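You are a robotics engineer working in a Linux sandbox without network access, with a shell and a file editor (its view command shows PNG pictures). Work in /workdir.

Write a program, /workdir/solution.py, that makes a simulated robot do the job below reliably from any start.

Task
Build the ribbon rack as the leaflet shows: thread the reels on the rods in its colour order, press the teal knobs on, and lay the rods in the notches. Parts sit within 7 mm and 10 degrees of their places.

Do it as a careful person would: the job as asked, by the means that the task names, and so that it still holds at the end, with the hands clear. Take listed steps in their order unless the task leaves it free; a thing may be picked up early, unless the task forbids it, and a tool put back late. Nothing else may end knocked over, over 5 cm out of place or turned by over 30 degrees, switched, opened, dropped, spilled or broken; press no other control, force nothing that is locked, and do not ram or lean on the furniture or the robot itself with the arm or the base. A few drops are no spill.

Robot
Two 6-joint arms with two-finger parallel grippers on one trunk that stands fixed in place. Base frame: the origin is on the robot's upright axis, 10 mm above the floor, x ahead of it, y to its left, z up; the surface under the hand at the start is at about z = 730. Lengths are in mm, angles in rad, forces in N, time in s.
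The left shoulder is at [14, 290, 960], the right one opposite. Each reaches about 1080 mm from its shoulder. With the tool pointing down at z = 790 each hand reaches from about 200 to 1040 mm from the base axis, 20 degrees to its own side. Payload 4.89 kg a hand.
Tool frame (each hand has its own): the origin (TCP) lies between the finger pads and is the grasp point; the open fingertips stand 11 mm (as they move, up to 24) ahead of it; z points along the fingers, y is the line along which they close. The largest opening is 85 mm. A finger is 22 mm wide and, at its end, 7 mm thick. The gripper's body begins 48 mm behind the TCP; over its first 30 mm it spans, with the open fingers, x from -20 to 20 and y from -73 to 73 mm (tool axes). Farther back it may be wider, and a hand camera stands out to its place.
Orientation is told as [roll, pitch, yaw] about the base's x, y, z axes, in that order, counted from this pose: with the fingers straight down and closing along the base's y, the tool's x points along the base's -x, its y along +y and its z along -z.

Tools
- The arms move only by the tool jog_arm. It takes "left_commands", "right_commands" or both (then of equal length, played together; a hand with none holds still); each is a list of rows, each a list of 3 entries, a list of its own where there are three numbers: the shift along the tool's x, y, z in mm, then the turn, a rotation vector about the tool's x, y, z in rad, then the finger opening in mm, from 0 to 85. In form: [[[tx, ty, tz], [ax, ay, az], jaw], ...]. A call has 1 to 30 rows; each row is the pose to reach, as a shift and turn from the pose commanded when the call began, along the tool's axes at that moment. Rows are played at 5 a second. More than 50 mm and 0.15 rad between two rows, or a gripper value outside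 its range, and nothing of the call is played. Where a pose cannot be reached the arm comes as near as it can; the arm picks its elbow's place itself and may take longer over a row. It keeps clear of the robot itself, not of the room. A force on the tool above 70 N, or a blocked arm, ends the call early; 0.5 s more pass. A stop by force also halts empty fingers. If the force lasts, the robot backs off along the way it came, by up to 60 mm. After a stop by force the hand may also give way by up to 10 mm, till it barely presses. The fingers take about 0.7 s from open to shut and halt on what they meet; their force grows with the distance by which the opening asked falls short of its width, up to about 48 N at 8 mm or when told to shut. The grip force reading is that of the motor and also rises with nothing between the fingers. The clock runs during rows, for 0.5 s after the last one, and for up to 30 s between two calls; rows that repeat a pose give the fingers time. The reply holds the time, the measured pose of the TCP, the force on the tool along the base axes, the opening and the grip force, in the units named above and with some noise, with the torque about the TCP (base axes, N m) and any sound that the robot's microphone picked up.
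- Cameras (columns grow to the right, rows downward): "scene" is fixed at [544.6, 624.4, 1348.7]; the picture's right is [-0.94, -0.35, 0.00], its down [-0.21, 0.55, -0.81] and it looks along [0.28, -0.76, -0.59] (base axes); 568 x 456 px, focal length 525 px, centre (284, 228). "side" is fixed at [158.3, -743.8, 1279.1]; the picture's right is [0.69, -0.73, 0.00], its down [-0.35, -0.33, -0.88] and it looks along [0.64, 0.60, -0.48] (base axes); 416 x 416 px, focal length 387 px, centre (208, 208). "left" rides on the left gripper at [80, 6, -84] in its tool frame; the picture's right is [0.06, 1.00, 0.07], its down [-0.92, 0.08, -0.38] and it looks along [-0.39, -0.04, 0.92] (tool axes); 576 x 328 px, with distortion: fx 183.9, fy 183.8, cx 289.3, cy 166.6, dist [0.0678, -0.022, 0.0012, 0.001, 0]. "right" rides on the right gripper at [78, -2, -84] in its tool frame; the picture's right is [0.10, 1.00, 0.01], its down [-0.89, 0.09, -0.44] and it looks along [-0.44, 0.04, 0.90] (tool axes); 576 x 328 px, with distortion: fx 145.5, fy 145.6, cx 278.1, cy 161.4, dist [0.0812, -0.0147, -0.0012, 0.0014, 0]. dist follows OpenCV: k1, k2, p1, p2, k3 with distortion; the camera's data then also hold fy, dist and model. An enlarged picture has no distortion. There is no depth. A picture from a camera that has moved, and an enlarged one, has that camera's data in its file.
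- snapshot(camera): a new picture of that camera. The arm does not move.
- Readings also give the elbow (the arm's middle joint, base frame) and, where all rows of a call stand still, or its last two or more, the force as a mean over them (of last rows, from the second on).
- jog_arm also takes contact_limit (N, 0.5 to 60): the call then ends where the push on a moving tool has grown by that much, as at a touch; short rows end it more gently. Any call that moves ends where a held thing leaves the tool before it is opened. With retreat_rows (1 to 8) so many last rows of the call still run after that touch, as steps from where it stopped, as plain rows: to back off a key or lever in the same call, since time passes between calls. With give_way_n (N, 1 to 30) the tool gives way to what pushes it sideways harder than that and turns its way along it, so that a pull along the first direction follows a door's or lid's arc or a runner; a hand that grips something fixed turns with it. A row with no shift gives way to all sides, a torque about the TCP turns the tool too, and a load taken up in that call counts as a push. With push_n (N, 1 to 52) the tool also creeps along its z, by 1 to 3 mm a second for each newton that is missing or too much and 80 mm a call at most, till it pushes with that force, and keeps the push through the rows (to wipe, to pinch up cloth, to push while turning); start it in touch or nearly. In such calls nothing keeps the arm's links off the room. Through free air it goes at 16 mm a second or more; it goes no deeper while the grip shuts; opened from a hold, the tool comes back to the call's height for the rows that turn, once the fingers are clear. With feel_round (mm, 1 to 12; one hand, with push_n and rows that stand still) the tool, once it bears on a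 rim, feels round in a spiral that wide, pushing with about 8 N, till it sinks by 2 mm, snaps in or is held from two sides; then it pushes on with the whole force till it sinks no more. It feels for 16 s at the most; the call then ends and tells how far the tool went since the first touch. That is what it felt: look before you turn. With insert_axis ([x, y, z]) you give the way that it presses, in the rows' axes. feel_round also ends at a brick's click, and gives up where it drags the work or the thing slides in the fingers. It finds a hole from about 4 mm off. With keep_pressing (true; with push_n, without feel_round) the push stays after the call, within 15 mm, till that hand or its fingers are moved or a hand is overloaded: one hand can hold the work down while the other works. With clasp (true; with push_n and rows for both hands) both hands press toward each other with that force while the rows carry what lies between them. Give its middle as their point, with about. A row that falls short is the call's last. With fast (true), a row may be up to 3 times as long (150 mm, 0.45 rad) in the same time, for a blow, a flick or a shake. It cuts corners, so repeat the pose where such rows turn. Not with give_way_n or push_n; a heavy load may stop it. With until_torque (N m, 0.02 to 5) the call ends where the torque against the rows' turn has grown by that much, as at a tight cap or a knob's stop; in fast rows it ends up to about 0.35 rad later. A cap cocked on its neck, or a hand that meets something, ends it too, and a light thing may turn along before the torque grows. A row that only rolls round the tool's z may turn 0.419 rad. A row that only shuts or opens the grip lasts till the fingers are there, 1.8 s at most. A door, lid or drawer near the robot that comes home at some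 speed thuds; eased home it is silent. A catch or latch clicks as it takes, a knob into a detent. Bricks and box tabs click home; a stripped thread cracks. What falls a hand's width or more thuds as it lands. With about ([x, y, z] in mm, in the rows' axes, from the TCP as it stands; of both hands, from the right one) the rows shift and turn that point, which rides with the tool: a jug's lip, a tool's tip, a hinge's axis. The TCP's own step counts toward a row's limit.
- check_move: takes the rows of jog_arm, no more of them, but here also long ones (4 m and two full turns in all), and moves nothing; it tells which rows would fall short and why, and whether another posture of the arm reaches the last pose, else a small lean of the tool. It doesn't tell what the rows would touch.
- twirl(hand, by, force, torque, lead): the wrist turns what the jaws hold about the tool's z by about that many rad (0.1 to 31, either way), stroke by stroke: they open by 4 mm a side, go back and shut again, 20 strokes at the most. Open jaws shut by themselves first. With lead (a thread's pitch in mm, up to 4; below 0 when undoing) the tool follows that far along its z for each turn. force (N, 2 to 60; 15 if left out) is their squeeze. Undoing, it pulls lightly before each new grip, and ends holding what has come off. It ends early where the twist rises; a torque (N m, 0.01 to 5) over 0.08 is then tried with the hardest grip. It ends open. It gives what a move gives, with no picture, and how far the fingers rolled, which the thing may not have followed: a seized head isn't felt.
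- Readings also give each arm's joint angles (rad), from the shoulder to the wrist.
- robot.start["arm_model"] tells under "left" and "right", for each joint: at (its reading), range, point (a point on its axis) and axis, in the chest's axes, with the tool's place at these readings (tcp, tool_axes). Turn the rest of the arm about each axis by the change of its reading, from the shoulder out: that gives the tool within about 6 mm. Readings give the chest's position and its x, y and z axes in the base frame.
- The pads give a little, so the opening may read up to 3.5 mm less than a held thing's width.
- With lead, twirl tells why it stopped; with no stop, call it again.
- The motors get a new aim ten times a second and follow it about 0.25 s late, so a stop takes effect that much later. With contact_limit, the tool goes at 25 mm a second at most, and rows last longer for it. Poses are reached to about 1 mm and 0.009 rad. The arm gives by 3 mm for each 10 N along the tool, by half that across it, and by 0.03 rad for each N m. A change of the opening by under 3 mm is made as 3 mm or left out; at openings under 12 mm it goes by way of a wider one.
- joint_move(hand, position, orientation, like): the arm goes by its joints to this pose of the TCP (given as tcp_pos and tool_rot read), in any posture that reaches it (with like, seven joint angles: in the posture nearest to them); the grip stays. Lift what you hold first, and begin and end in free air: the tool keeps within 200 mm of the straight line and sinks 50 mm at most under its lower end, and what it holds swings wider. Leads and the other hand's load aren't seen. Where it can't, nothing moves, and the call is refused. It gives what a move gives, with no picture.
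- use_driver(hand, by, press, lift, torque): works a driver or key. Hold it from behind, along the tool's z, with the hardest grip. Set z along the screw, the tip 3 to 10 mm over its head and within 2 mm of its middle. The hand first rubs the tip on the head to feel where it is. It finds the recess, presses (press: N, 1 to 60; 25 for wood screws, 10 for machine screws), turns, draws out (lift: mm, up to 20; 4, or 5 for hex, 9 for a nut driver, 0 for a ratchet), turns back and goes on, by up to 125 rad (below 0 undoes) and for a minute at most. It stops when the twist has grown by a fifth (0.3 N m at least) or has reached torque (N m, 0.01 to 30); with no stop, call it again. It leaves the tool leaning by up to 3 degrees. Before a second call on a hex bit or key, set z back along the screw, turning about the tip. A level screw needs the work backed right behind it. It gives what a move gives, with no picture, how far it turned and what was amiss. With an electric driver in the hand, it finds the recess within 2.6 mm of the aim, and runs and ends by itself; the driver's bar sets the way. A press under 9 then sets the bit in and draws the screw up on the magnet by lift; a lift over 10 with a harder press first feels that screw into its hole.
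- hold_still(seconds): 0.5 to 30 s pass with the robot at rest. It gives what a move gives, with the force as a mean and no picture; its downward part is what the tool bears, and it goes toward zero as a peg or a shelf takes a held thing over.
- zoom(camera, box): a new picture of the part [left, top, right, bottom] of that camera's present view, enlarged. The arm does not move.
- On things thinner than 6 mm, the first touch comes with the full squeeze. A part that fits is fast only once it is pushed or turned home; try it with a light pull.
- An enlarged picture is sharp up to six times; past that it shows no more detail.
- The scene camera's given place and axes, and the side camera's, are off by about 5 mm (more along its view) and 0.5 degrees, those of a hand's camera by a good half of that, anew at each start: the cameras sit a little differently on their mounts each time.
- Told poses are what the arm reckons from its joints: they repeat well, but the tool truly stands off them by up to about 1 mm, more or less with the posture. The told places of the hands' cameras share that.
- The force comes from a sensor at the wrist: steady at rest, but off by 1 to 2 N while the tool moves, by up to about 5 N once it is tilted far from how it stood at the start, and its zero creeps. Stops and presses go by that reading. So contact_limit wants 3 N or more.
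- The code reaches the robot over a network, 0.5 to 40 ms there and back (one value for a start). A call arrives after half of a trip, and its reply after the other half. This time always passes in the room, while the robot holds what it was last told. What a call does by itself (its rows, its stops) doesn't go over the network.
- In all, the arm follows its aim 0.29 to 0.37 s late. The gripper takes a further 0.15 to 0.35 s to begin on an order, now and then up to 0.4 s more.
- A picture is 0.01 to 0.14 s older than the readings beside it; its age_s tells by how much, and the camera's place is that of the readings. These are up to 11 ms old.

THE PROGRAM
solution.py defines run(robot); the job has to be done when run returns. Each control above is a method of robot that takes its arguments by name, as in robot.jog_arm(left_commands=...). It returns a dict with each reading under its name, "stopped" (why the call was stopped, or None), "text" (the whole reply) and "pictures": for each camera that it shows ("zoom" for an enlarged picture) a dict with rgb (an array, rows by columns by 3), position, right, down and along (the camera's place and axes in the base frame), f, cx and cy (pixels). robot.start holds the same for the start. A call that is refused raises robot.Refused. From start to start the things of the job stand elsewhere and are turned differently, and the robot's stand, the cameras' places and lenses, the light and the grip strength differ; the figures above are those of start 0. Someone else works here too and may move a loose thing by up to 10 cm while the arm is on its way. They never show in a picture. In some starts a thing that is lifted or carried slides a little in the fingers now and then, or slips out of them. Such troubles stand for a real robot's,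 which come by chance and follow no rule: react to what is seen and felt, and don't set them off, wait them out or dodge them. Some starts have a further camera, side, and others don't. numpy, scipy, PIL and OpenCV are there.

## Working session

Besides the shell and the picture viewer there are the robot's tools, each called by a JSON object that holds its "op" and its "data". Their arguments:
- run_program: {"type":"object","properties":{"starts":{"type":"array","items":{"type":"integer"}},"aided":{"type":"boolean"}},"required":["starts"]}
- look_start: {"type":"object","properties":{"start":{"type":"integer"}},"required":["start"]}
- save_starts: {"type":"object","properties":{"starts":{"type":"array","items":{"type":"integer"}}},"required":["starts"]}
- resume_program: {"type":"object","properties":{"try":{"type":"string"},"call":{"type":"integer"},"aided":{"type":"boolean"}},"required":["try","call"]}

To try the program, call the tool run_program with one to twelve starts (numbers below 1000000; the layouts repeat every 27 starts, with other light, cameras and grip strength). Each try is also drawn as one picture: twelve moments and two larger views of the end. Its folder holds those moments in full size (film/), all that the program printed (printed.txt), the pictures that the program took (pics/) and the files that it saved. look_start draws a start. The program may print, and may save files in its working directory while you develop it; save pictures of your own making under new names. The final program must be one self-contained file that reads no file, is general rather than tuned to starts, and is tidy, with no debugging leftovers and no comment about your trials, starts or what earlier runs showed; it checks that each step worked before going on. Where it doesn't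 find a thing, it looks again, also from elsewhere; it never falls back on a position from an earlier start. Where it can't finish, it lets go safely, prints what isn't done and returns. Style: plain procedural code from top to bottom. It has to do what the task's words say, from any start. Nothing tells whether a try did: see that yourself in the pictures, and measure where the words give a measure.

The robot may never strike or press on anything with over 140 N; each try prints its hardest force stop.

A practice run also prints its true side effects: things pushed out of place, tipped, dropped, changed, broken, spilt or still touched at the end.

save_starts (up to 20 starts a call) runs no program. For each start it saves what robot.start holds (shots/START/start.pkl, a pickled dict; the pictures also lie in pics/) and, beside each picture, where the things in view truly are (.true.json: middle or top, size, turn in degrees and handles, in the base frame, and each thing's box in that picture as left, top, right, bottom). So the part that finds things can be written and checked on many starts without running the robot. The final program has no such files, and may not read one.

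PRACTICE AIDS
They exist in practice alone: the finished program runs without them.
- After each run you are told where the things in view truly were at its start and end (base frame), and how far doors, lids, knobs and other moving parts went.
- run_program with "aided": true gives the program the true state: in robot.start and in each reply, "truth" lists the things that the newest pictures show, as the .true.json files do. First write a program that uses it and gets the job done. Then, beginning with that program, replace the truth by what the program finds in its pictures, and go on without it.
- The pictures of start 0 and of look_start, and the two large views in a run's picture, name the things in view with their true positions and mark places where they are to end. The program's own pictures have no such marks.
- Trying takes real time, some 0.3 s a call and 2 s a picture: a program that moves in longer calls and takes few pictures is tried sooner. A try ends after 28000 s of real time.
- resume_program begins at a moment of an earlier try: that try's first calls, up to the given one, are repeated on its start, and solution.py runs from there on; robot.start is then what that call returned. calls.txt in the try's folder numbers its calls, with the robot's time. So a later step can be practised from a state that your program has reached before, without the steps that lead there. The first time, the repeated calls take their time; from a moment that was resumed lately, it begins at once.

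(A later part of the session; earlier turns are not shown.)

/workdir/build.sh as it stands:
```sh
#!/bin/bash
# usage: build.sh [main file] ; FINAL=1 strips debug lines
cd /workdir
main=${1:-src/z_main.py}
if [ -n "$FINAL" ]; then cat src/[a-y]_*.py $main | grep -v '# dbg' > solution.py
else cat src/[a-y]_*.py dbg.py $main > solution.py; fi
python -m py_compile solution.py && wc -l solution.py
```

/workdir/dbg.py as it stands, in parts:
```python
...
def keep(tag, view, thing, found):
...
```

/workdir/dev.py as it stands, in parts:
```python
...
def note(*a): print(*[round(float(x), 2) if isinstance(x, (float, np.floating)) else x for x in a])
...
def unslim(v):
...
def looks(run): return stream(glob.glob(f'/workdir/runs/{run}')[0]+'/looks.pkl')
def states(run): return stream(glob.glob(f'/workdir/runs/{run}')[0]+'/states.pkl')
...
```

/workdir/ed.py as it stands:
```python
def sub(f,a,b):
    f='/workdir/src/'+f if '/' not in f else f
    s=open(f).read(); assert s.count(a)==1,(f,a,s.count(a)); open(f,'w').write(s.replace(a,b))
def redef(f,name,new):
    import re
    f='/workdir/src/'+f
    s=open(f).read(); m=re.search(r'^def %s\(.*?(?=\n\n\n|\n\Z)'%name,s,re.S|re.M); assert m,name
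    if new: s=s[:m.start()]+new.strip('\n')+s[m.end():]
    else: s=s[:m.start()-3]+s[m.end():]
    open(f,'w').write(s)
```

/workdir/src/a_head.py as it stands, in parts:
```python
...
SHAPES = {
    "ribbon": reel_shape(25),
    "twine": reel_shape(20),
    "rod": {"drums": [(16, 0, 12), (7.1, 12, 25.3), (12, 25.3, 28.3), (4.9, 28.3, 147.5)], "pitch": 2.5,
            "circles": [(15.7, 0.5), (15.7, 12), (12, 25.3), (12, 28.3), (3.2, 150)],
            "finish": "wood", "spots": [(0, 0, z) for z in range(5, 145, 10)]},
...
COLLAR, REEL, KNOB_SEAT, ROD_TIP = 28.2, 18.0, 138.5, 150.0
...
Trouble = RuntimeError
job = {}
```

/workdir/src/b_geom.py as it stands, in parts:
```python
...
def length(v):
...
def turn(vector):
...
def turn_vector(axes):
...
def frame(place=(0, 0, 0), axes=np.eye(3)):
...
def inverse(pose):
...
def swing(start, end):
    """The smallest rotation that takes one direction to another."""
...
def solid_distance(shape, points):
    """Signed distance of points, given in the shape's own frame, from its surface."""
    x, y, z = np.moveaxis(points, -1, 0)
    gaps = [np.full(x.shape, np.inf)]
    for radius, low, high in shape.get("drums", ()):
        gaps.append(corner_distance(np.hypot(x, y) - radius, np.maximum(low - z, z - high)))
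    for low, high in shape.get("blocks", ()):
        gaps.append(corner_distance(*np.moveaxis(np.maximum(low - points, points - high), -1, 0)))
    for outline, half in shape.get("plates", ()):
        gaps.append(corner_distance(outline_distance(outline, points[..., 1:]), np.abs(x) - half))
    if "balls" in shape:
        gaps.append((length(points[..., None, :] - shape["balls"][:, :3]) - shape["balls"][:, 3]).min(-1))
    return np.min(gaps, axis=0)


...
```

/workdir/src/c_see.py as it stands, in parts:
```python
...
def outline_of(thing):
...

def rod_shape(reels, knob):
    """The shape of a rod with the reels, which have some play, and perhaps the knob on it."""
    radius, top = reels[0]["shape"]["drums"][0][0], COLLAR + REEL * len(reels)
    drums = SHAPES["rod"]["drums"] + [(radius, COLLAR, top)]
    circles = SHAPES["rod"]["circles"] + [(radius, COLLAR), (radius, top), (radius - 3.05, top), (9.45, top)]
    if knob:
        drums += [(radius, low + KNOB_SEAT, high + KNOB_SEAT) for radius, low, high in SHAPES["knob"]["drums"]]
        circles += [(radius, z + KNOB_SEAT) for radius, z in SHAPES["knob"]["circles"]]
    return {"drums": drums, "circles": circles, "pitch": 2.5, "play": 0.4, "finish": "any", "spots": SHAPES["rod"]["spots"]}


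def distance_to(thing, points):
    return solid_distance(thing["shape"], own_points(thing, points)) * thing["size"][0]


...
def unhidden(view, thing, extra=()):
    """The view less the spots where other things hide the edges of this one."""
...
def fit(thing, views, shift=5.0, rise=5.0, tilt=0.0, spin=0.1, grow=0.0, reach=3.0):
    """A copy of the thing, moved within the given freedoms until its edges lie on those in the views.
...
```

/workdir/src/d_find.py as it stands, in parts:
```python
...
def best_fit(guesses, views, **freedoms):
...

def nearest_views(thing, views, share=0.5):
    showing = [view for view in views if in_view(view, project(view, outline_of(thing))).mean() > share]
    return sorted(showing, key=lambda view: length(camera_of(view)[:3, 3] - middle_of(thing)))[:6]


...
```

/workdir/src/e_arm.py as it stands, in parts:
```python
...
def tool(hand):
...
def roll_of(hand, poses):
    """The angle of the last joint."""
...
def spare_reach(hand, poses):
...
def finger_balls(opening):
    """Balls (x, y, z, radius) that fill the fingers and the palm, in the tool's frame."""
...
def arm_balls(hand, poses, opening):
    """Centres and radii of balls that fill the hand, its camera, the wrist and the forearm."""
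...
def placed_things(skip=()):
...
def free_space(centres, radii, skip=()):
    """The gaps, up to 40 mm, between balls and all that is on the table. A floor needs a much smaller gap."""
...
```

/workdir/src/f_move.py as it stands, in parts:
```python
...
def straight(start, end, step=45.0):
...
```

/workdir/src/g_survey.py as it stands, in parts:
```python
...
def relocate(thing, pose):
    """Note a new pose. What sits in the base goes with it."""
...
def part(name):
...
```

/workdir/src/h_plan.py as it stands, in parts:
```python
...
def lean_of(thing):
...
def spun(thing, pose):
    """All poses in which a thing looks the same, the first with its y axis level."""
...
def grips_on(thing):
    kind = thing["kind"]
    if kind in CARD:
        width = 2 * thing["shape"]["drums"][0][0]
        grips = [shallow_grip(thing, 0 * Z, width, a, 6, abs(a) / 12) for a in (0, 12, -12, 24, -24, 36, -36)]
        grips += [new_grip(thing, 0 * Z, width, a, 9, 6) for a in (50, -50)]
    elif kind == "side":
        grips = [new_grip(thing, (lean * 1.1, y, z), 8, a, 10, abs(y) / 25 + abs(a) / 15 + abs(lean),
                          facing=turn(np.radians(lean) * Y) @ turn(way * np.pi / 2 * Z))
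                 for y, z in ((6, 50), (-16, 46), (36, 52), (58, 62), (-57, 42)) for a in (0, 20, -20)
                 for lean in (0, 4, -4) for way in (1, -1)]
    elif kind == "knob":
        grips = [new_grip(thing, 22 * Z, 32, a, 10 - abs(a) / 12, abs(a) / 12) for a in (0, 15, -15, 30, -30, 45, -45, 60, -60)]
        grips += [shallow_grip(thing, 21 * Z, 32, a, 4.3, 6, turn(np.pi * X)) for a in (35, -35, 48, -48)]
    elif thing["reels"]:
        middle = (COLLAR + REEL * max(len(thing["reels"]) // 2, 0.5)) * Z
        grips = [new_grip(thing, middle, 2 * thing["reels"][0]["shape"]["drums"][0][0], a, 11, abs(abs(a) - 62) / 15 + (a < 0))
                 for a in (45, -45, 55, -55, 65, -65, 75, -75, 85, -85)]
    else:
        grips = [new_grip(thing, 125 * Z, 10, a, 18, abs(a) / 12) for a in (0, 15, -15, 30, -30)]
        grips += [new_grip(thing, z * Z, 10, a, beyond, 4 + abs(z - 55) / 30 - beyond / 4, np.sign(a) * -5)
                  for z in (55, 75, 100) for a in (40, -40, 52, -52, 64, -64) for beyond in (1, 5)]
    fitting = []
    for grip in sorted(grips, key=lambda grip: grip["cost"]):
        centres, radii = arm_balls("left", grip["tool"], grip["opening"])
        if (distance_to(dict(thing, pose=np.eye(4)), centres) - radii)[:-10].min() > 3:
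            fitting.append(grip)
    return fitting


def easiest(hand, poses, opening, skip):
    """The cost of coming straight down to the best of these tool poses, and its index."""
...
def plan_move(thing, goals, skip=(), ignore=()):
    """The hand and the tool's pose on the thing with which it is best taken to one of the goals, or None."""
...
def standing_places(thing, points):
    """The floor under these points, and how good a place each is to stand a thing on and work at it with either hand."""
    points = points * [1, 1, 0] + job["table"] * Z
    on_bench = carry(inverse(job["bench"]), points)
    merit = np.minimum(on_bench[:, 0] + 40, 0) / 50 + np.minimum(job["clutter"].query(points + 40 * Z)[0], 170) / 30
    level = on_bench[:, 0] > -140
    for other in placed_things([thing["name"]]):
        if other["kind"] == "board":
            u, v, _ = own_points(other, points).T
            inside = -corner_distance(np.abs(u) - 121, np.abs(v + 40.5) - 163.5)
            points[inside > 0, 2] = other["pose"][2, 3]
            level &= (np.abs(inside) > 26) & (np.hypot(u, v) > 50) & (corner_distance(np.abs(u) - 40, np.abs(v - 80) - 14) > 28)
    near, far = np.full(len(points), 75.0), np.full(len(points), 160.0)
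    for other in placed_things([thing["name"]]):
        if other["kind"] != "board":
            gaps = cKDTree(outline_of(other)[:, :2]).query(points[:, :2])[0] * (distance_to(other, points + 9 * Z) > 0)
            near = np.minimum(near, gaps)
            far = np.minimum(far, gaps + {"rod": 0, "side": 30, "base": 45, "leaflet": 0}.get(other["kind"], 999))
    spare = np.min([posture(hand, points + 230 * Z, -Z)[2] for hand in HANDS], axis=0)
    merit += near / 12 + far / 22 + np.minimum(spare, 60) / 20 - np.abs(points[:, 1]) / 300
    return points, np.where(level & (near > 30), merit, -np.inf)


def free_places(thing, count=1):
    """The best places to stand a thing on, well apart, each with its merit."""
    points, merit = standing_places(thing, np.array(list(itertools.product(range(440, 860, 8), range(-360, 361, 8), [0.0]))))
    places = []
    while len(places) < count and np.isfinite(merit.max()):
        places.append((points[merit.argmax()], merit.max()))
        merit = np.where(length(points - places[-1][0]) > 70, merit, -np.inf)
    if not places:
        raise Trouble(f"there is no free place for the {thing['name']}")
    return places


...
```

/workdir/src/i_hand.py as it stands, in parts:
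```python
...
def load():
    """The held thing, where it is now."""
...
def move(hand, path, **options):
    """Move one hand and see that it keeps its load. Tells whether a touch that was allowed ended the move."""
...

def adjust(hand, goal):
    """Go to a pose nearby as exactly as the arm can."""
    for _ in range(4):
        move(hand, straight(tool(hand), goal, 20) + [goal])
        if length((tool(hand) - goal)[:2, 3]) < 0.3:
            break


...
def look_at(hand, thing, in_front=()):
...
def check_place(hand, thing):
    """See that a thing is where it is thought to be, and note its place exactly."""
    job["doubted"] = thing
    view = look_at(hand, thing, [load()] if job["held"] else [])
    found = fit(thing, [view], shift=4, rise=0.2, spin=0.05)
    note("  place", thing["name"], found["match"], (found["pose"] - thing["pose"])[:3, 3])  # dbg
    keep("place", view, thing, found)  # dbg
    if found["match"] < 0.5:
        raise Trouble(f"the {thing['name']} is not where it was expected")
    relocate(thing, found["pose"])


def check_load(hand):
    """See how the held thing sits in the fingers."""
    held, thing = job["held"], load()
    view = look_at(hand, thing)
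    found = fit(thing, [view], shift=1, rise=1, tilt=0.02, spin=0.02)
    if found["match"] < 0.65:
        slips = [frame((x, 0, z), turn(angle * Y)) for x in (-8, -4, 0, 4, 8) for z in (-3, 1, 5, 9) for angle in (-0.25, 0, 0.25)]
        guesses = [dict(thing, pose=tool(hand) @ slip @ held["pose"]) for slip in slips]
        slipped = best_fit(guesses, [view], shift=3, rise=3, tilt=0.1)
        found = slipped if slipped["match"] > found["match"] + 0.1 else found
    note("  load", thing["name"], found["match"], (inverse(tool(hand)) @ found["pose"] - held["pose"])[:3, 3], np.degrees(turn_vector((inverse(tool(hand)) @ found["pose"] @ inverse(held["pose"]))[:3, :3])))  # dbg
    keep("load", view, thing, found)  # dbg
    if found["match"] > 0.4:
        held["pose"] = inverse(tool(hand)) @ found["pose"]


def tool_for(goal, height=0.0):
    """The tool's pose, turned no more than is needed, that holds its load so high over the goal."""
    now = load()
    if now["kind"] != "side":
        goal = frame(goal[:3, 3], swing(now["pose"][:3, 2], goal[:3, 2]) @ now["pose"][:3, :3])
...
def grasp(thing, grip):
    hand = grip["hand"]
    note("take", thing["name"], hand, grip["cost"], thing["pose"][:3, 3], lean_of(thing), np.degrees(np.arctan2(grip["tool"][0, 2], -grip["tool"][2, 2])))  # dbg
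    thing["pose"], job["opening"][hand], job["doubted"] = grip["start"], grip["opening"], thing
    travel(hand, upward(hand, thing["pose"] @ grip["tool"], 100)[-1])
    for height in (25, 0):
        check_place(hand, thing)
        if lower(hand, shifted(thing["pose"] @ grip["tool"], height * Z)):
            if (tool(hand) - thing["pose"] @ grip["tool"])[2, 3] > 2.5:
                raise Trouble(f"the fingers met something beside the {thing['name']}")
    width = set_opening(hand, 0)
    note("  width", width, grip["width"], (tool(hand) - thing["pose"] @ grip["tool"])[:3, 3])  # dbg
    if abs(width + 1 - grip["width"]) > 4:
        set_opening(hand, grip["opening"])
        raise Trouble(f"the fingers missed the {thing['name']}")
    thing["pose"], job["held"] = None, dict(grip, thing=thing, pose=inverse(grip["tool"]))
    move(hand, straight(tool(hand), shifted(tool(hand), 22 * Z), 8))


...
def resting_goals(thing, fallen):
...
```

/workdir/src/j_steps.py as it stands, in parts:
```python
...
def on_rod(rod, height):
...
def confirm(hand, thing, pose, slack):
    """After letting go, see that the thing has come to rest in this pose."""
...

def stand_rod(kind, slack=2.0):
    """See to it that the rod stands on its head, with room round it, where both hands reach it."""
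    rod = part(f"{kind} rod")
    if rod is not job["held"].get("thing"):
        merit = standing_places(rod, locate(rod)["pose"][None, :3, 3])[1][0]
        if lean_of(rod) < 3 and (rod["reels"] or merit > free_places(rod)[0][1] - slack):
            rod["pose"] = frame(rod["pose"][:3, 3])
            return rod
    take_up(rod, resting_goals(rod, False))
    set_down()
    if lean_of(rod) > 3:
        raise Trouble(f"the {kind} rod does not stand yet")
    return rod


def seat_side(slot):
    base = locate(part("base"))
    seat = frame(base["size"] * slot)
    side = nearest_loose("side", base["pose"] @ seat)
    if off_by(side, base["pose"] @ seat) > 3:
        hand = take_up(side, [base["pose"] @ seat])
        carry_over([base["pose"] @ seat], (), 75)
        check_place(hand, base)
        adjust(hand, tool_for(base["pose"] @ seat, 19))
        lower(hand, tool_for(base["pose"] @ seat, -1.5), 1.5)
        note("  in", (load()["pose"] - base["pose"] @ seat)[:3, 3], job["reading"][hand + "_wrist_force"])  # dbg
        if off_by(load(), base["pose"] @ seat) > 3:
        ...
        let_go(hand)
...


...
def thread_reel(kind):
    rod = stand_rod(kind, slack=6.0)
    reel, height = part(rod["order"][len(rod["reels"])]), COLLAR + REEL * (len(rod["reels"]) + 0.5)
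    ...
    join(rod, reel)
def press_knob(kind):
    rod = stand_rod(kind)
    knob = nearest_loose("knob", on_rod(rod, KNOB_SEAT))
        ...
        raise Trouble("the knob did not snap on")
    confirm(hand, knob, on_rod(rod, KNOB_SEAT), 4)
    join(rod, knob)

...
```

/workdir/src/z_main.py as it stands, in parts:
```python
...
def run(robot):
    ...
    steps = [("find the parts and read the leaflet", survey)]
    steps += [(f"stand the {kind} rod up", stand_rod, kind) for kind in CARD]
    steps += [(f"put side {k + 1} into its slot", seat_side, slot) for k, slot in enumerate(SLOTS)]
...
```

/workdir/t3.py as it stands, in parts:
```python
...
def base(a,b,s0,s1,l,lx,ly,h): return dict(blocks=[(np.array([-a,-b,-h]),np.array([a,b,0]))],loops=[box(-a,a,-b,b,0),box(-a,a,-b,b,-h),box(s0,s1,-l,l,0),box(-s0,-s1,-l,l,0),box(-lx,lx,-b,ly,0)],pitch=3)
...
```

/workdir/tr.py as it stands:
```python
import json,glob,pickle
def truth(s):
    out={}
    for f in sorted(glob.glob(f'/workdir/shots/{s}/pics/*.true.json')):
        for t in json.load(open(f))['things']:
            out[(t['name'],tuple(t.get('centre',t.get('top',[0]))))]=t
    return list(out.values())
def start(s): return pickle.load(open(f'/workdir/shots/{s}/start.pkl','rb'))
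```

View /workdir/v/a.png

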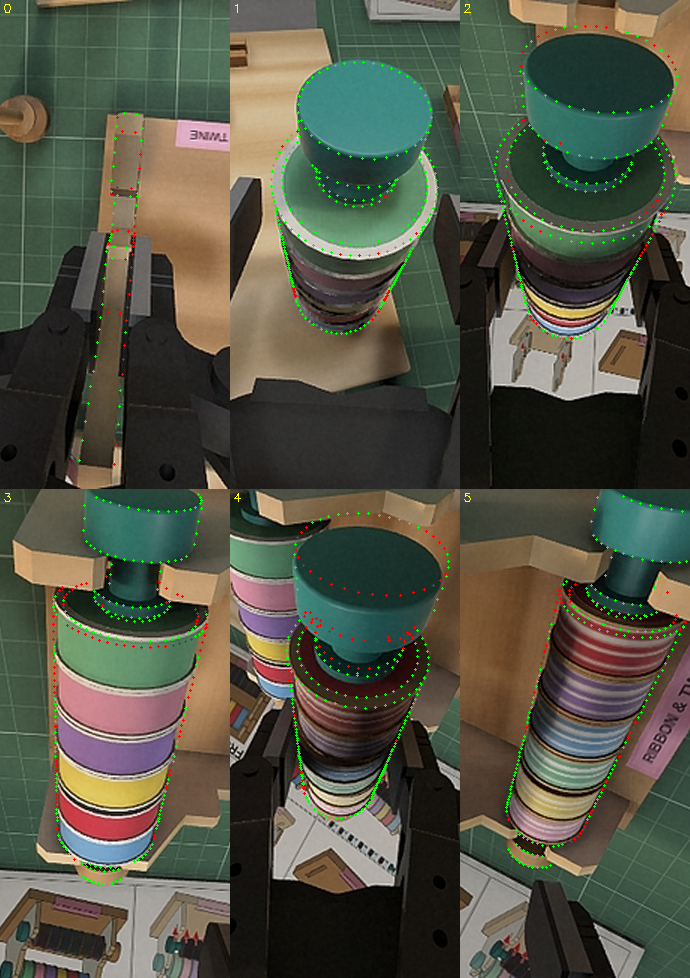

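```bash
cd /workdir && python - <<'E'
from ed import *
redef('c_see.py','rod_shape','''
def rod_shape(reels, knob):
    """The shape of a rod with reels, which have some play, and perhaps the knob on it. Its core is what has none."""
    radius, top = reels[0]["shape"]["drums"][0][0], COLLAR + REEL * len(reels)
    stack, rims = [(radius, COLLAR, top)], [(radius, COLLAR), (radius, top), (radius - 3.05, top), (9.45, top)]
    drums, circles = SHAPES["rod"]["drums"], SHAPES["rod"]["circles"]
    core = {"drums": [(4.9, top, 147.5)], "circles": circles[-1:], "pitch": 1}
    if knob:
        drums = drums[:-1] + [(radius, low + KNOB_SEAT, high + KNOB_SEAT) for radius, low, high in SHAPES["knob"]["drums"]]
        circles = circles[:-1] + [(radius, z + KNOB_SEAT) for radius, z in SHAPES["knob"]["circles"]]
        core = {"drums": drums, "bulk": stack, "circles": circles, "pitch": 2}
    return {"drums": drums + stack, "circles": circles + rims, "pitch": 2.5, "play": 0.4, "core": core,
            "finish": "any", "spots": SHAPES["rod"]["spots"]}
''')
sub('b_geom.py','''    for radius, low, high in shape.get("drums", ()):
        gaps''','''    for radius, low, high in shape.get("drums", []) + shape.get("bulk", []):
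        gaps''')
sub('d_find.py','''def nearest_views(''','''def fit_core(thing, view, slides, **freedoms):
    """A loaded rod, set right by the wood and the knob alone, which may have slid so far within the reels."""
    if "core" not in thing["shape"]:
        return thing
    guesses = [dict(thing, shape=thing["shape"]["core"], pose=thing["pose"] @ frame(slide * Z)) for slide in slides]
    core = best_fit(guesses, [view], reach=1.5, **freedoms)
    note("  core", core["match"], (core["pose"] - thing["pose"])[:3, 3])  # dbg
    return dict(thing, pose=core["pose"]) if core["match"] > 0.45 else thing


def nearest_views(''')
sub('i_hand.py','''    relocate(thing, found["pose"])
''','''    relocate(thing, fit_core(found, view, [0], shift=1, rise=0.2, spin=0)["pose"])


def squared(pose, kind):
    """A pose in the tool's frame, as the closed pads make it."""
    across = pose[:3, 0 if kind == "side" else 1]
    return frame(pose[:3, 3] * [1, 0, 1], swing(across, np.sign(across[1]) * Y) @ pose[:3, :3])
''')
redef('i_hand.py','check_load','''
def check_load(hand):
    """See how the held thing sits in the fingers."""
    held, thing = job["held"], load()
    if thing["kind"] == "side":
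        thing["shape"] = dict(thing["shape"], play=0.3)
    view = look_at(hand, thing)
    found = fit(thing, [view], shift=1, rise=1, tilt=0.02, spin=0.02)
    if found["match"] < 0.7:
        slips = [frame((x, 0, z), turn(angle * Y)) for x in (-8, -4, 0, 4, 8) for z in (-3, 1, 5, 9) for angle in (-0.25, 0, 0.25)]
        guesses = [dict(thing, pose=tool(hand) @ slip @ held["pose"]) for slip in slips]
        slipped = best_fit(guesses, [view], shift=3, rise=3, tilt=0.1)
        note("  slipped?", found["match"], slipped["match"])  # dbg
        found = slipped if slipped["match"] > found["match"] + 0.1 else found
    note("  load", thing["name"], found["match"], (inverse(tool(hand)) @ found["pose"] - held["pose"])[:3, 3], np.degrees(turn_vector((inverse(tool(hand)) @ found["pose"] @ inverse(held["pose"]))[:3, :3])))  # dbg
    keep("load", view, thing, found)  # dbg
    if found["match"] > 0.4:
        pose = inverse(tool(hand)) @ fit_core(found, view, [0, -1.3, -2.6], shift=1.5, rise=1.5, spin=0)["pose"]
        held["pose"] = squared(pose, "side") if thing["kind"] == "side" else pose
''')
sub('i_hand.py','pose=inverse(grip["tool"]))','pose=squared(inverse(grip["tool"]), thing["kind"]))')
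sub('i_hand.py','''def adjust(hand, goal):
    """Go to a pose nearby as exactly as the arm can."""
    for _ in range(4):
        move(hand, straight(tool(hand), goal, 20) + [goal])
        if length((tool(hand) - goal)[:2, 3]) < 0.3:''','''def adjust(hand, goal, within=0.7):
    """Go to a pose nearby, and make up for what the arm falls short."""
    for _ in range(4):
        move(hand, straight(tool(hand), goal, 20) + [goal])
        if length((tool(hand) - goal)[:2, 3]) < within:''')
sub('j_steps.py','tool_for(base["pose"] @ seat, 19))','tool_for(base["pose"] @ seat, 19), 0.3)')
sub('j_steps.py','''    confirm(hand, knob, on_rod(rod, KNOB_SEAT), 4)
''','')
E
cat > t11.py <<'E'
from dev import *
run='010_start0'; L=looks(run); S=states(run); ims=[]
for l in L:
    x=l['thing']
    if x['kind']=='side' and l['tag']=='load' or x.get('reels'):
        job.update([s for s in S if s['reading']['time']<l['time']][-1])
        x['shape']=rod_shape(x['reels'],x['knob']) if x['kind']=='rod' else dict(x['shape'],play=.3)
        v=unslim(l['view'])
        if l['time']>660 or x['kind']=='side':
            v['valid'][3:-3,3:-3]=True
            w={'first side':8,'second side':8,'ribbon rod':48,'twine rod':38}[x['name']]+17*(l['tag']=='place')
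            v=unhidden(v,x,[{"shape": {"balls": finger_balls(w)-[0,0,0,1.2]}, "pose": l['tool'], "size": np.ones(3)}])
        f=fit(x,[v],shift=1,rise=1,tilt=0.02,spin=0.02) if l['tag']=='load' else fit(x,[v],shift=4, rise=0.2, spin=0.05)
        print(l['time'],l['tag'],x['name'],'%.2f'%f['match'],f['pose'][:3,3],end=' ')
        g=fit_core(f,v,[0,-1.3,-2.6],shift=1.5,rise=1.5,spin=0) if l['tag']=='load' else fit_core(f,v,[0],shift=1,rise=.2,spin=0)
E
python t11.py
```

```text
148.2 load second side 0.90 [ 851.41 -148.52  822.42] 184.9 load first side 0.71 [ 726.9  -131.82  822.38] 277.0 place ribbon rod 0.93 [719.58  47.53 738.31]   core 0.93 [-0.02 -0.34 -0.02]
301.2 place ribbon rod 0.94 [719.88  47.71 738.3 ]   core 0.93 [-0.07 -0.51 -0.01]
331.7 place ribbon rod 0.96 [719.86  47.54 738.29]   core 0.9 [-0.35 -0.36 -0.01]
364.5 place ribbon rod 0.93 [719.81  47.69 738.24]   core 0.89 [-0.01 -0.58 -0.01]
390.7 place ribbon rod 0.95 [719.87  47.66 738.19]   core 0.79 [ 0.13 -0.43  0.  ]
452.8 place twine rod 0.93 [664.05 -56.38 730.09]   core 0.83 [-0.16 -0.07  0.01]
486.5 place twine rod 0.94 [663.94 -57.35 730.08]   core 0.91 [0.3  0.37 0.01]
515.4 place twine rod 0.95 [664.62 -57.17 730.08]   core 0.89 [-0.65  0.45 -0.01]
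545.7 place twine rod 0.91 [664.68 -56.8  730.08]   core 0.76 [0.07 0.05 0.  ]
572.5 place twine rod 0.94 [664.42 -56.83 730.07]   core 0.77 [-0.15  0.01 -0.01]
602.7 place ribbon rod 0.85 [718.54  47.26 738.12]   core 0.7 [ 0.64 -0.05  0.01]
639.6 place twine rod 0.93 [663.86 -56.94 730.05]   core 0.68 [0.41 0.09 0.01]
666.0 place ribbon rod 0.87 [719.77  47.34 738.11]   core 0.49 [ 0.82 -0.16  0.01]
669.9 place ribbon rod 0.87 [720.52  47.28 738.14]   core 0.71 [ 0.47 -0.1   0.08]
683.0 load ribbon rod 0.82 [ 863.54 -185.27  893.14]   core 0.66 [ 2.4  -0.11 -1.69]
688.7 load ribbon rod 0.82 [ 864.26 -185.83  857.54]   core 0.67 [ 2.23 -0.45 -1.55]
701.5 place ribbon rod 0.70 [ 865.21 -184.77  819.53]   core 0.78 [ 0.03 -0.08  0.03]
722.6 place twine rod 0.95 [664.59 -57.08 731.18]   core 0.44 [ 0.24 -0.16 -0.02]
726.5 place twine rod 0.95 [664.97 -56.98 731.17]   core 0.73 [ 0.15 -0.12 -0.02]
737.3 load twine rod 0.73 [ 873.83 -117.03  861.55]   core 0.78 [ 2.97 -0.67  0.39]
742.6 load twine rod 0.65 [ 873.07 -117.47  823.22]   core 0.75 [ 3.08 -0.75 -0.42]
755.5 place twine rod 0.78 [ 873.22 -117.95  786.42]   core 0.71 [-0.12 -0.04 -0.01]
```

```bash
cd /workdir && cat > t12.py <<'E'
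from dev import *
job.update(pickle.load(open('v/job3.pkl','rb')),held={})
for r in [t for t in job['things'] if t['kind']=='rod']:
    print(r['name'],r['pose'][:3,3],r['pose'][:3,2])
    if lean_of(r)>3:
        G=resting_goals(r,False)
        print([ (o['name'],round(distance_to(r,outline_of(o)).min())) for o in placed_things() if distance_to(r,outline_of(o)).min()<150])
        print(plan_move(r,G))
        for g in grips_on(r):
            for st in spun(r,r['pose'])[::12]:
                T=st@g['tool']
                if T[2,2]<-.3:
                    c,rad=arm_balls('left',T,g['opening']); fs=free_space(c,rad,[r['name']])
                    print(g['tool'][:3,3].round(),T[:3,2],'spare',spare_reach('left',T).round(),'roll',roll_of('left',T).round(2),'room',fs.min().round(),c[fs.argmin()].round(),rad[fs.argmin()],'end',easiest('left',[p@g['tool'] for p in spun(r,G[0])],g['opening'],[r['name']])[0])
E
python t12.py
```

```text
ribbon rod [ 764.82 -279.34  744.82] [ 0. -0.  1.]
twine rod [794.64 370.63 753.11] [ 0.95  0.31 -0.07]
[('first board', 26), ('first side', 63), ('twine rod', 0), ('red ribbon reel', 149), ('red twine reel', 131)]
None
[  3.   0. 122.] [-0.85 -0.28 -0.44] spare -191.0 roll -3.08 room -335.0 [1025.  450.  716.] 20.0 end 0.20065426727441638
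[ -3.   0. 122.] [-0.85 -0.28 -0.44] spare -191.0 roll 0.06 room -75.0 [902. 387. 733.] 4.0 end 0.2342334414456021
[16.  0. 63.] [-0.77 -0.25 -0.59] spare -99.0 roll -3.06 room -26.0 [974. 433. 755.] 20.0 end 0.3152086126611048
[-16.   0.  63.] [-0.77 -0.25 -0.59] spare -99.0 roll 0.09 room -13.0 [936. 351. 813.] 12.0 end 0.36987102735581245
[19.  0. 59.] [-0.63 -0.21 -0.75] spare -48.0 roll -3.03 room -15.0 [922. 347. 827.] 12.0 end 0.4894878129700987
[-19.   0.  59.] [-0.63 -0.21 -0.75] spare -48.0 roll 0.11 room -15.0 [922. 347. 827.] 12.0 end 0.5294006978083604
[20.  0. 55.] [-0.47 -0.15 -0.87] spare -11.0 roll -3.0 room -9.0 [905. 341. 839.] 12.0 end 0.6764977030139641
[-20.   0.  55.] [-0.47 -0.15 -0.87] spare 6.0 roll 0.14 room -9.0 [905. 341. 839.] 12.0 end 0.6848707107813736
[16.  0. 82.] [-0.77 -0.25 -0.59] spare -117.0 roll -3.06 room -36.0 [991. 439. 754.] 20.0 end 0.316944699271536
[-16.   0.  82.] [-0.77 -0.25 -0.59] spare -117.0 roll 0.08 room -10.0 [929. 361. 795.] 10.0 end 0.37006219112709704
[19.  0. 78.] [-0.63 -0.21 -0.75] spare -66.0 roll -3.03 room -12.0 [940. 352. 826.] 12.0 end 0.4906732666799981
[-19.   0.  78.] [-0.63 -0.21 -0.75] spare -66.0 roll 0.11 room -12.0 [940. 352. 826.] 12.0 end 0.5318812236435412
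[20.  0. 74.] [-0.47 -0.15 -0.87] spare -11.0 roll -3.01 room -15.0 [923. 347. 837.] 12.0 end 0.6767089084180475
[-20.   0.  74.] [-0.47 -0.15 -0.87] spare -11.0 roll 0.13 room -15.0 [923. 347. 837.] 12.0 end 0.6889692726946077
[19.  0. 66.] [-0.77 -0.25 -0.59] spare -102.0 roll -3.06 room -13.0 [939. 352. 815.] 12.0 end 0.3166854903644579
[-19.   0.  66.] [-0.77 -0.25 -0.59] spare -102.0 roll 0.09 room -13.0 [939. 352. 815.] 12.0 end 0.3733614117578522
[22.  0. 62.] [-0.63 -0.21 -0.75] spare -51.0 roll -3.03 room -16.0 [925. 347. 830.] 12.0 end 0.4905822523351885
[-22.   0.  62.] [-0.63 -0.21 -0.75] spare -51.0 roll 0.11 room -16.0 [925. 347. 830.] 12.0 end 0.5321152330642945
[23.  0. 57.] [-0.47 -0.15 -0.87] spare -11.0 roll -3.0 room -10.0 [907. 342. 842.] 12.0 end 0.6762190685694138
[-23.   0.  57.] [-0.47 -0.15 -0.87] spare 4.0 roll 0.14 room -10.0 [907. 342. 842.] 12.0 end 0.6872479552497377
[ 16.   0. 105.] [-0.77 -0.25 -0.59] spare -139.0 roll -3.06 room -48.0 [1014.  446.  752.] 20.0 end 0.3196214164171308
[-16.   0. 105.] [-0.77 -0.25 -0.59] spare -139.0 roll 0.08 room -2.0 [922. 375. 781.] 11.0 end 0.37010204581499273
[ 19.   0. 101.] [-0.63 -0.21 -0.75] spare -88.0 roll -3.03 room -6.0 [962. 360. 825.] 12.0 end 0.49255462730524247
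[-19.   0. 101.] [-0.63 -0.21 -0.75] spare -88.0 roll 0.11 room -6.0 [962. 360. 825.] 12.0 end 0.5338156471068515
[20.  0. 97.] [-0.47 -0.15 -0.87] spare -34.0 roll -3.01 room -10.0 [945. 354. 836.] 12.0 end 0.6767089084180475
[-20.   0.  97.] [-0.47 -0.15 -0.87] spare -34.0 roll 0.13 room -10.0 [945. 354. 836.] 12.0 end 0.6936344789761919
[19.  0. 85.] [-0.77 -0.25 -0.59] spare -120.0 roll -3.06 room -17.0 [994. 440. 756.] 20.0 end 0.3185352639557385
[-19.   0.  85.] [-0.77 -0.25 -0.59] spare -120.0 roll 0.08 room -7.0 [957. 358. 814.] 12.0 end 0.37332453605049876
[22.  0. 80.] [-0.63 -0.21 -0.75] spare -69.0 roll -3.03 room -10.0 [922. 359. 809.] 10.0 end 0.49184142803574293
[-22.   0.  80.] [-0.63 -0.21 -0.75] spare -69.0 roll 0.11 room -10.0 [922. 359. 809.] 10.0 end 0.5346027199326878
[23.  0. 76.] [-0.47 -0.15 -0.87] spare -14.0 roll -3.01 room -17.0 [925. 348. 841.] 12.0 end 0.6762190685694138
[-23.   0.  76.] [-0.47 -0.15 -0.87] spare -14.0 roll 0.13 room -17.0 [925. 348. 841.] 12.0 end 0.6915032123500389
[ 19.   0. 108.] [-0.77 -0.25 -0.59] spare -142.0 roll -3.06 room -29.0 [1017.  447.  754.] 20.0 end 0.32138430990626465
[-19.   0. 108.] [-0.77 -0.25 -0.59] spare -142.0 roll 0.08 room -1.0 [925. 376. 783.] 11.0 end 0.3733891408389537
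[ 22.   0. 104.] [-0.63 -0.21 -0.75] spare -91.0 roll -3.03 room -5.0 [964. 360. 828.] 12.0 end 0.4938340098402615
[-22.   0. 104.] [-0.63 -0.21 -0.75] spare -91.0 roll 0.11 room -5.0 [964. 360. 828.] 12.0 end 0.5364685318982488
[23.  0. 99.] [-0.47 -0.15 -0.87] spare -36.0 roll -3.01 room -11.0 [947. 355. 839.] 12.0 end 0.6762190685694138
[-23.   0.  99.] [-0.47 -0.15 -0.87] spare -36.0 roll 0.13 room -11.0 [947. 355. 839.] 12.0 end 0.6963333527617748
```

```bash
cd /workdir && python - <<'E'
from ed import *
sub('h_plan.py','''4 + abs(z - 55) / 30 - beyond / 4, np.sign(a) * -5)
                  for z in (55, 75, 100) for a in (40, -40, 52, -52, 64, -64) for beyond in (1, 5)]''','''4 + abs(z - 55) / 30 - beyond / 4, -7 * np.sin(np.radians(2 * a)))
                  for z in (55, 75, 100) for a in (40, -40, 52, -52, 64, -64, 76, -76, 94, -94, 115, -115) for beyond in (1, 5)]''')
sub('h_plan.py','level & (near > 30), merit','level & (near > 30) & (spare > 0), merit')
redef('h_plan.py','free_places','''
def free_places(thing):
    """The best places to stand a thing on, well apart, each with its merit."""
    points, merit = standing_places(thing, np.array(list(itertools.product(range(440, 860, 8), range(-360, 361, 8), [0.0]))))
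    places, least = [], merit.max() - 1
    while len(places) < 3 and merit.max() > least:
        places.append((points[merit.argmax()], merit.max()))
        merit = np.where(length(points - places[-1][0]) > 70, merit, -np.inf)
    if not places:
        raise Trouble(f"there is no free place for the {thing['name']}")
    return places
''')
sub('j_steps.py','def stand_rod(kind, slack=2.0):','def stand_rod(kind, slack=4.0):')
sub('j_steps.py','stand_rod(kind, slack=6.0)','stand_rod(kind)')
sub('j_steps.py','''def seat_side(''','''def ready_rod(kind):
    """Bring a rod to its working place at once, unless a side has to go first."""
    rod = part(f"{kind} rod")
    if job["held"] or (rod["pose"] is not None and plan_move(rod, resting_goals(rod, False))):
        stand_rod(kind, slack=2.0)


def seat_side(''')
sub('z_main.py','up", stand_rod, kind)','up", ready_rod, kind)')
E
./build.sh
```

```text
1631 solution.py
```

{"op": "run_program", "data": {"starts": [3,17,7,13], "aided": true}}

```text
start 3: the program ran to its end; ended at 722 s after 491 calls; force stops 0; side effects: none; picture: runs/011_start3/film.png
truly, at the start (base frame, mm): ribbon rack base middle [720.0, 6.0, 747.0], turned 55.0 degrees; rack side middle [742.0, 310.0, 795.0], turned 106.0 degrees; reel rod middle [861.0, 392.0, 749.0], turned -81.0 degrees; pink twine reel middle [619.0, -195.0, 755.0], turned 151.0 degrees; yellow twine reel middle [586.0, 275.0, 755.0], turned 103.0 degrees; green twine reel middle [542.0, 159.0, 755.0], turned 97.0 degrees; blue twine reel middle [839.0, -318.0, 755.0], turned -35.0 degrees; purple twine reel middle [754.0, -341.0, 755.0], turned 112.0 degrees; red twine reel middle [651.0, 328.0, 755.0], turned -157.0 degrees; rack side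 middle [790.0, -224.0, 795.0], turned 113.0 degrees; reel rod middle [766.0, -279.0, 816.0], turned -79.0 degrees; blue ribbon reel middle [591.0, -290.0, 755.0], turned 33.0 degrees; red ribbon reel middle [620.0, 410.0, 752.0], turned -70.0 degrees; yellow ribbon reel middle [621.0, -393.0, 755.0], turned 162.0 degrees; purple ribbon reel middle [755.0, 158.0, 747.0], turned 21.0 degrees; pink ribbon reel middle [562.0, -156.0, 747.0], turned -90.0 degrees
truly, at the end (base frame, mm): ribbon rack base middle [720.0, 5.0, 747.0], turned 55.0 degrees; rack side middle [754.0, 55.0, 791.0], turned 145.0 degrees; reel rod middle [688.0, 18.0, 825.0], turned 145.0 degrees; pink twine reel middle [722.0, -50.0, 792.0], turned 146.0 degrees; yellow twine reel middle [731.0, -36.0, 792.0], turned -34.0 degrees; green twine reel middle [742.0, -21.0, 792.0], turned -33.0 degrees; blue twine reel middle [752.0, -6.0, 792.0], turned -34.0 degrees; purple twine reel middle [762.0, 8.0, 792.0], turned 146.0 degrees; red twine reel middle [771.0, 22.0, 792.0], turned 146.0 degrees; rack side middle [686.0, -44.0, 791.0], turned 145.0 degrees; reel rod middle [742.0, -21.0, 793.0], turned -34.0 degrees; blue ribbon reel middle [668.0, -11.0, 824.0], turned -35.0 degrees; red ribbon reel middle [678.0, 2.0, 824.0], turned 145.0 degrees; yellow ribbon reel middle [689.0, 19.0, 824.0], turned -35.0 degrees; purple ribbon reel middle [698.0, 33.0, 824.0], turned -35.0 degrees; pink ribbon reel middle [708.0, 47.0, 824.0], turned 145.0 degrees
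Trouble: the purple twine reel is not where it was expected
The ribbon rack is built.

start 17: the program ran to its end; ended at 1213 s after 828 calls; force stops 0; side effects: none; picture: runs/011_start17/film.png
truly, at the start (base frame, mm): ribbon rack base middle [672.0, -20.0, 741.0], turned -169.0 degrees; rack side middle [777.0, 288.0, 790.0], turned 93.0 degrees; reel rod middle [671.0, 135.0, 803.0], turned -178.0 degrees; pink twine reel middle [626.0, 261.0, 749.0], turned 131.0 degrees; yellow twine reel middle [597.0, -390.0, 749.0], turned -115.0 degrees; green twine reel middle [484.0, 327.0, 741.0], turned 179.0 degrees; blue twine reel middle [822.0, -310.0, 749.0], turned -51.0 degrees; purple twine reel middle [503.0, 165.0, 746.0], turned -81.0 degrees; red twine reel middle [831.0, -122.0, 741.0], turned -79.0 degrees; rack side middle [788.0, -270.0, 790.0], turned 92.0 degrees; reel rod middle [721.0, -332.0, 811.0], turned -13.0 degrees; blue ribbon reel middle [561.0, 253.0, 749.0], turned -77.0 degrees; red ribbon reel middle [612.0, 391.0, 749.0], turned 179.0 degrees; yellow ribbon reel middle [791.0, -376.0, 749.0], turned 174.0 degrees; purple ribbon reel middle [611.0, -300.0, 749.0], turned -66.0 degrees; pink ribbon reel middle [688.0, -386.0, 749.0], turned 29.0 degrees
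truly, at the end (base frame, mm): ribbon rack base middle [673.0, -19.0, 741.0], turned -168.0 degrees; rack side middle [613.0, -31.0, 786.0], turned -78.0 degrees; reel rod middle [671.0, 135.0, 803.0], turned -178.0 degrees; pink twine reel middle [570.0, -208.0, 775.0], turned 96.0 degrees; yellow twine reel middle [570.0, -208.0, 792.0], turned -94.0 degrees; green twine reel middle [569.0, -208.0, 809.0], turned 132.0 degrees; blue twine reel middle [568.0, -208.0, 826.0], turned -26.0 degrees; purple twine reel middle [569.0, -208.0, 843.0], turned -111.0 degrees; red twine reel middle [569.0, -208.0, 860.0], turned -91.0 degrees; rack side middle [734.0, -7.0, 786.0], turned -79.0 degrees; reel rod middle [569.0, -208.0, 811.0], turned 2.0 degrees; blue ribbon reel middle [671.0, 134.0, 768.0], turned -53.0 degrees; red ribbon reel middle [672.0, 135.0, 784.0], turned 145.0 degrees; yellow ribbon reel middle [671.0, 135.0, 801.0], turned 175.0 degrees; purple ribbon reel middle [671.0, 134.0, 818.0], turned -37.0 degrees; pink ribbon reel middle [671.0, 135.0, 835.0], turned 75.0 degrees
Trouble: the red ribbon reel is not where it was expected
Trouble: the yellow ribbon reel slipped out of the fingers
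Trouble: the second knob can't be gripped
Trouble: the second knob can't be gripped
Trouble: the second knob can't be gripped
Trouble: the second knob can't be gripped
Trouble: the second knob can't be gripped
Not done: press a knob onto the ribbon rod; press a knob onto the twine rod; lay the ribbon rod into its notches; lay the twine rod into its notches

start 7: the program ran to its end; ended at 663 s after 451 calls; force stops 0; side effects: none; picture: runs/011_start7/film.png
truly, at the start (base frame, mm): ribbon rack base middle [648.0, 71.0, 752.0], turned 120.0 degrees; rack side middle [736.0, 325.0, 803.0], turned 98.0 degrees; reel rod middle [675.0, 359.0, 824.0], turned -95.0 degrees; pink twine reel middle [520.0, 65.0, 752.0], turned 11.0 degrees; yellow twine reel middle [559.0, 290.0, 760.0], turned -141.0 degrees; green twine reel middle [476.0, 392.0, 760.0], turned -63.0 degrees; blue twine reel middle [501.0, -376.0, 756.0], turned 80.0 degrees; purple twine reel middle [614.0, -333.0, 760.0], turned -72.0 degrees; red twine reel middle [737.0, -368.0, 752.0], turned -174.0 degrees; rack side middle [781.0, -219.0, 803.0], turned 95.0 degrees; reel rod middle [696.0, -11.0, 764.0], turned -1.0 degrees; blue ribbon reel middle [603.0, -117.0, 760.0], turned -54.0 degrees; red ribbon reel middle [491.0, 257.0, 760.0], turned -125.0 degrees; yellow ribbon reel middle [675.0, 414.0, 760.0], turned 142.0 degrees; purple ribbon reel middle [706.0, -316.0, 760.0], turned 108.0 degrees; pink ribbon reel middle [644.0, -203.0, 760.0], turned 15.0 degrees
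truly, at the end (base frame, mm): ribbon rack base middle [648.0, 71.0, 752.0], turned 120.0 degrees; rack side middle [617.0, 126.0, 798.0], turned -150.0 degrees; reel rod middle [623.0, 45.0, 834.0], turned -150.0 degrees; pink twine reel middle [702.0, 47.0, 799.0], turned 29.0 degrees; yellow twine reel middle [694.0, 62.0, 799.0], turned -151.0 degrees; green twine reel middle [683.0, 81.0, 799.0], turned 30.0 degrees; blue twine reel middle [674.0, 96.0, 799.0], turned -151.0 degrees; purple twine reel middle [666.0, 112.0, 799.0], turned 29.0 degrees; red twine reel middle [657.0, 127.0, 799.0], turned 29.0 degrees; rack side middle [680.0, 15.0, 798.0], turned -151.0 degrees; reel rod middle [684.0, 79.0, 800.0], turned 29.0 degrees; blue ribbon reel middle [641.0, 13.0, 833.0], turned -150.0 degrees; red ribbon reel middle [632.0, 28.0, 833.0], turned -151.0 degrees; yellow ribbon reel middle [622.0, 47.0, 833.0], turned 30.0 degrees; purple ribbon reel middle [613.0, 62.0, 833.0], turned 30.0 degrees; pink ribbon reel middle [604.0, 77.0, 833.0], turned 30.0 degrees
The ribbon rack is built.

start 13: the program ran to its end; ended at 425 s after 337 calls; force stops 0; side effects: none; picture: runs/011_start13/film.png
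truly, at the start (base frame, mm): ribbon rack base middle [806.0, -4.0, 739.0], turned 102.0 degrees; rack side middle [852.0, 265.0, 789.0], turned 88.0 degrees; reel rod middle [707.0, 152.0, 811.0], turned 33.0 degrees; pink twine reel middle [677.0, -417.0, 747.0], turned -41.0 degrees; yellow twine reel middle [592.0, 202.0, 747.0], turned 143.0 degrees; green twine reel middle [556.0, 370.0, 739.0], turned 15.0 degrees; blue twine reel middle [722.0, -384.0, 747.0], turned 78.0 degrees; purple twine reel middle [752.0, 215.0, 747.0], turned 64.0 degrees; red twine reel middle [726.0, -194.0, 747.0], turned -143.0 degrees; rack side middle [884.0, -241.0, 789.0], turned 106.0 degrees; reel rod middle [899.0, -145.0, 811.0], turned -43.0 degrees; blue ribbon reel middle [616.0, -290.0, 744.0], turned 78.0 degrees; red ribbon reel middle [778.0, -280.0, 747.0], turned 55.0 degrees; yellow ribbon reel middle [669.0, 211.0, 747.0], turned 46.0 degrees; purple ribbon reel middle [641.0, 386.0, 747.0], turned 81.0 degrees; pink ribbon reel middle [722.0, 372.0, 747.0], turned 159.0 degrees
truly, at the end (base frame, mm): ribbon rack base middle [806.0, -4.0, 739.0], turned 102.0 degrees; rack side middle [793.0, 58.0, 785.0], turned -168.0 degrees; reel rod middle [617.0, 112.0, 803.0], turned 33.0 degrees; pink twine reel middle [677.0, -417.0, 747.0], turned -41.0 degrees; yellow twine reel middle [592.0, 202.0, 747.0], turned 143.0 degrees; green twine reel middle [556.0, 370.0, 739.0], turned 15.0 degrees; blue twine reel middle [722.0, -384.0, 747.0], turned 78.0 degrees; purple twine reel middle [752.0, 215.0, 747.0], turned 64.0 degrees; red twine reel middle [726.0, -194.0, 747.0], turned -143.0 degrees; rack side middle [819.0, -67.0, 785.0], turned -168.0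 degrees; reel rod middle [641.0, -48.0, 803.0], turned -43.0 degrees; blue ribbon reel middle [616.0, 112.0, 766.0], turned 103.0 degrees; red ribbon reel middle [617.0, 112.0, 784.0], turned 79.0 degrees; yellow ribbon reel middle [618.0, 112.0, 801.0], turned 27.0 degrees; purple ribbon reel middle [617.0, 112.0, 819.0], turned -98.0 degrees; pink ribbon reel middle [713.0, 120.0, 739.0], turned -126.0 degrees
Trouble: the ribbon rod is not where it was expected
Trouble: the ribbon rod is not where it was expected
Trouble: the ribbon rod is not where it was expected
Trouble: the ribbon rod is not where it was expected
Trouble: the ribbon rod is not where it was expected
Not done: thread ribbon reel 5; thread ribbon reel 6; thread twine reel 1; thread twine reel 2; thread twine reel 3; thread twine reel 4; thread twine reel 5; thread twine reel 6; press a knob onto the ribbon rod; press a knob onto the twine rod; lay the ribbon rod into its notches; lay the twine rod into its notches
```

```bash
cd /workdir; cat > lg.sh <<'E'
#!/bin/bash
# lg.sh run from to
awk -v a=$2 -v b=$3 '$1>=a && $1<=b' /workdir/runs/$1/log.txt | sed 's/stopped in row [0-9]* ([a-z]* hand): //; s/the force on the tool changed.*/touch/; s/  */ /g' | cut -c1-${4:-140}
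E
chmod +x lg.sh; grep -n TROUBLE runs/011_start17/log.txt | head -4; ./lg.sh 011_start13 310 370; ls -la runs/011_start17 | head -20
```

```text
50: 189.9 TROUBLE the red ribbon reel is not where it was expected
69: 255.2 TROUBLE the yellow ribbon reel slipped out of the fingers
211: 677.4 TROUBLE the second knob can't be gripped
254: 810.0 TROUBLE the second knob can't be gripped
 310.2 place purple ribbon reel 0.9 [-0.5 -0.08 -0.09]
 310.2 STEP thread_reel ('ribbon',) 0 call 239
 310.2 take pink ribbon reel left 2.34 [721.73 372.02 746.28] 0.37 -24.0
 313.6 place pink ribbon reel 0.89 [ 0.28 -0.34 0.02]
 317.4 place pink ribbon reel 0.94 [-0.02 0.19 0.03]
 321.5 width 48.3 48.89 [ 0.46 -0.26 0.06]
 326.5 load pink ribbon reel 0.88 [ 0.78 -0.45 0.18] [0.21 0.02 0.09]
 326.5 place ribbon rod 0.31 [-0.46 -0.02 0. ]
 326.5 TROUBLE the ribbon rod is not where it was expected
 326.5 STEP thread_reel ('ribbon',) 1 call 249
 342.3 stock []
 347.2 load pink ribbon reel 0.86 [-0.06 0.11 0.1 ] [0.08 0.12 0.04]
 347.2 place ribbon rod 0.3 [ 0.22 -0.38 0. ]
 347.2 TROUBLE the ribbon rod is not where it was expected
 347.2 STEP thread_reel ('ribbon',) 2 call 269
 362.9 stock []
 367.8 load pink ribbon reel 0.88 [ 0.27 0.13 -0.05] [ 0.02 -0.02 0.01]
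 367.8 place ribbon rod 0.32 [ 0.41 -0.06 0. ]
 367.8 TROUBLE the ribbon rod is not where it was expected
 367.8 STEP thread_reel ('ribbon',) 3 call 289
total 108864
drwxr-xr-x  4 agent agent     4096 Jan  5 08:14 .
drwxr-xr-x 25 agent agent     4096 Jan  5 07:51 ..
-rw-r--r--  1 agent agent  5029426 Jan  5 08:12 around1095.pkl
-rw-r--r--  1 agent agent  5012130 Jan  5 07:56 around207.pkl
-rw-r--r--  1 agent agent  5007100 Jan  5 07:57 around273.pkl
-rw-r--r--  1 agent agent  4963997 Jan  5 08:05 around695.pkl
-rw-r--r--  1 agent agent  4993244 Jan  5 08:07 around827.pkl
-rw-r--r--  1 agent agent  5041514 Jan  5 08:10 around961.pkl
-rw-r--r--  1 agent agent    15419 Jan  1  1970 calls.txt
drwxr-xr-x  2 agent agent     4096 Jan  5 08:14 film
-rw-r--r--  1 agent agent  1489068 Jan  1  1970 film.png
-rw-r--r--  1 agent agent    23505 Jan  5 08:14 log.txt
-rw-r--r--  1 agent agent 41707671 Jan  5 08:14 looks.pkl
drwxr-xr-x  2 agent agent    20480 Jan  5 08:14 pics
-rw-r--r--  1 agent agent      476 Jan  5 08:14 printed.txt
-rw-r--r--  1 agent agent    81804 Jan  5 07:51 solution.py
-rw-r--r--  1 agent agent  9538565 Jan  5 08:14 states.pkl
-rw-r--r--  1 agent agent 28506149 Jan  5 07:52 tour1.pkl
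```

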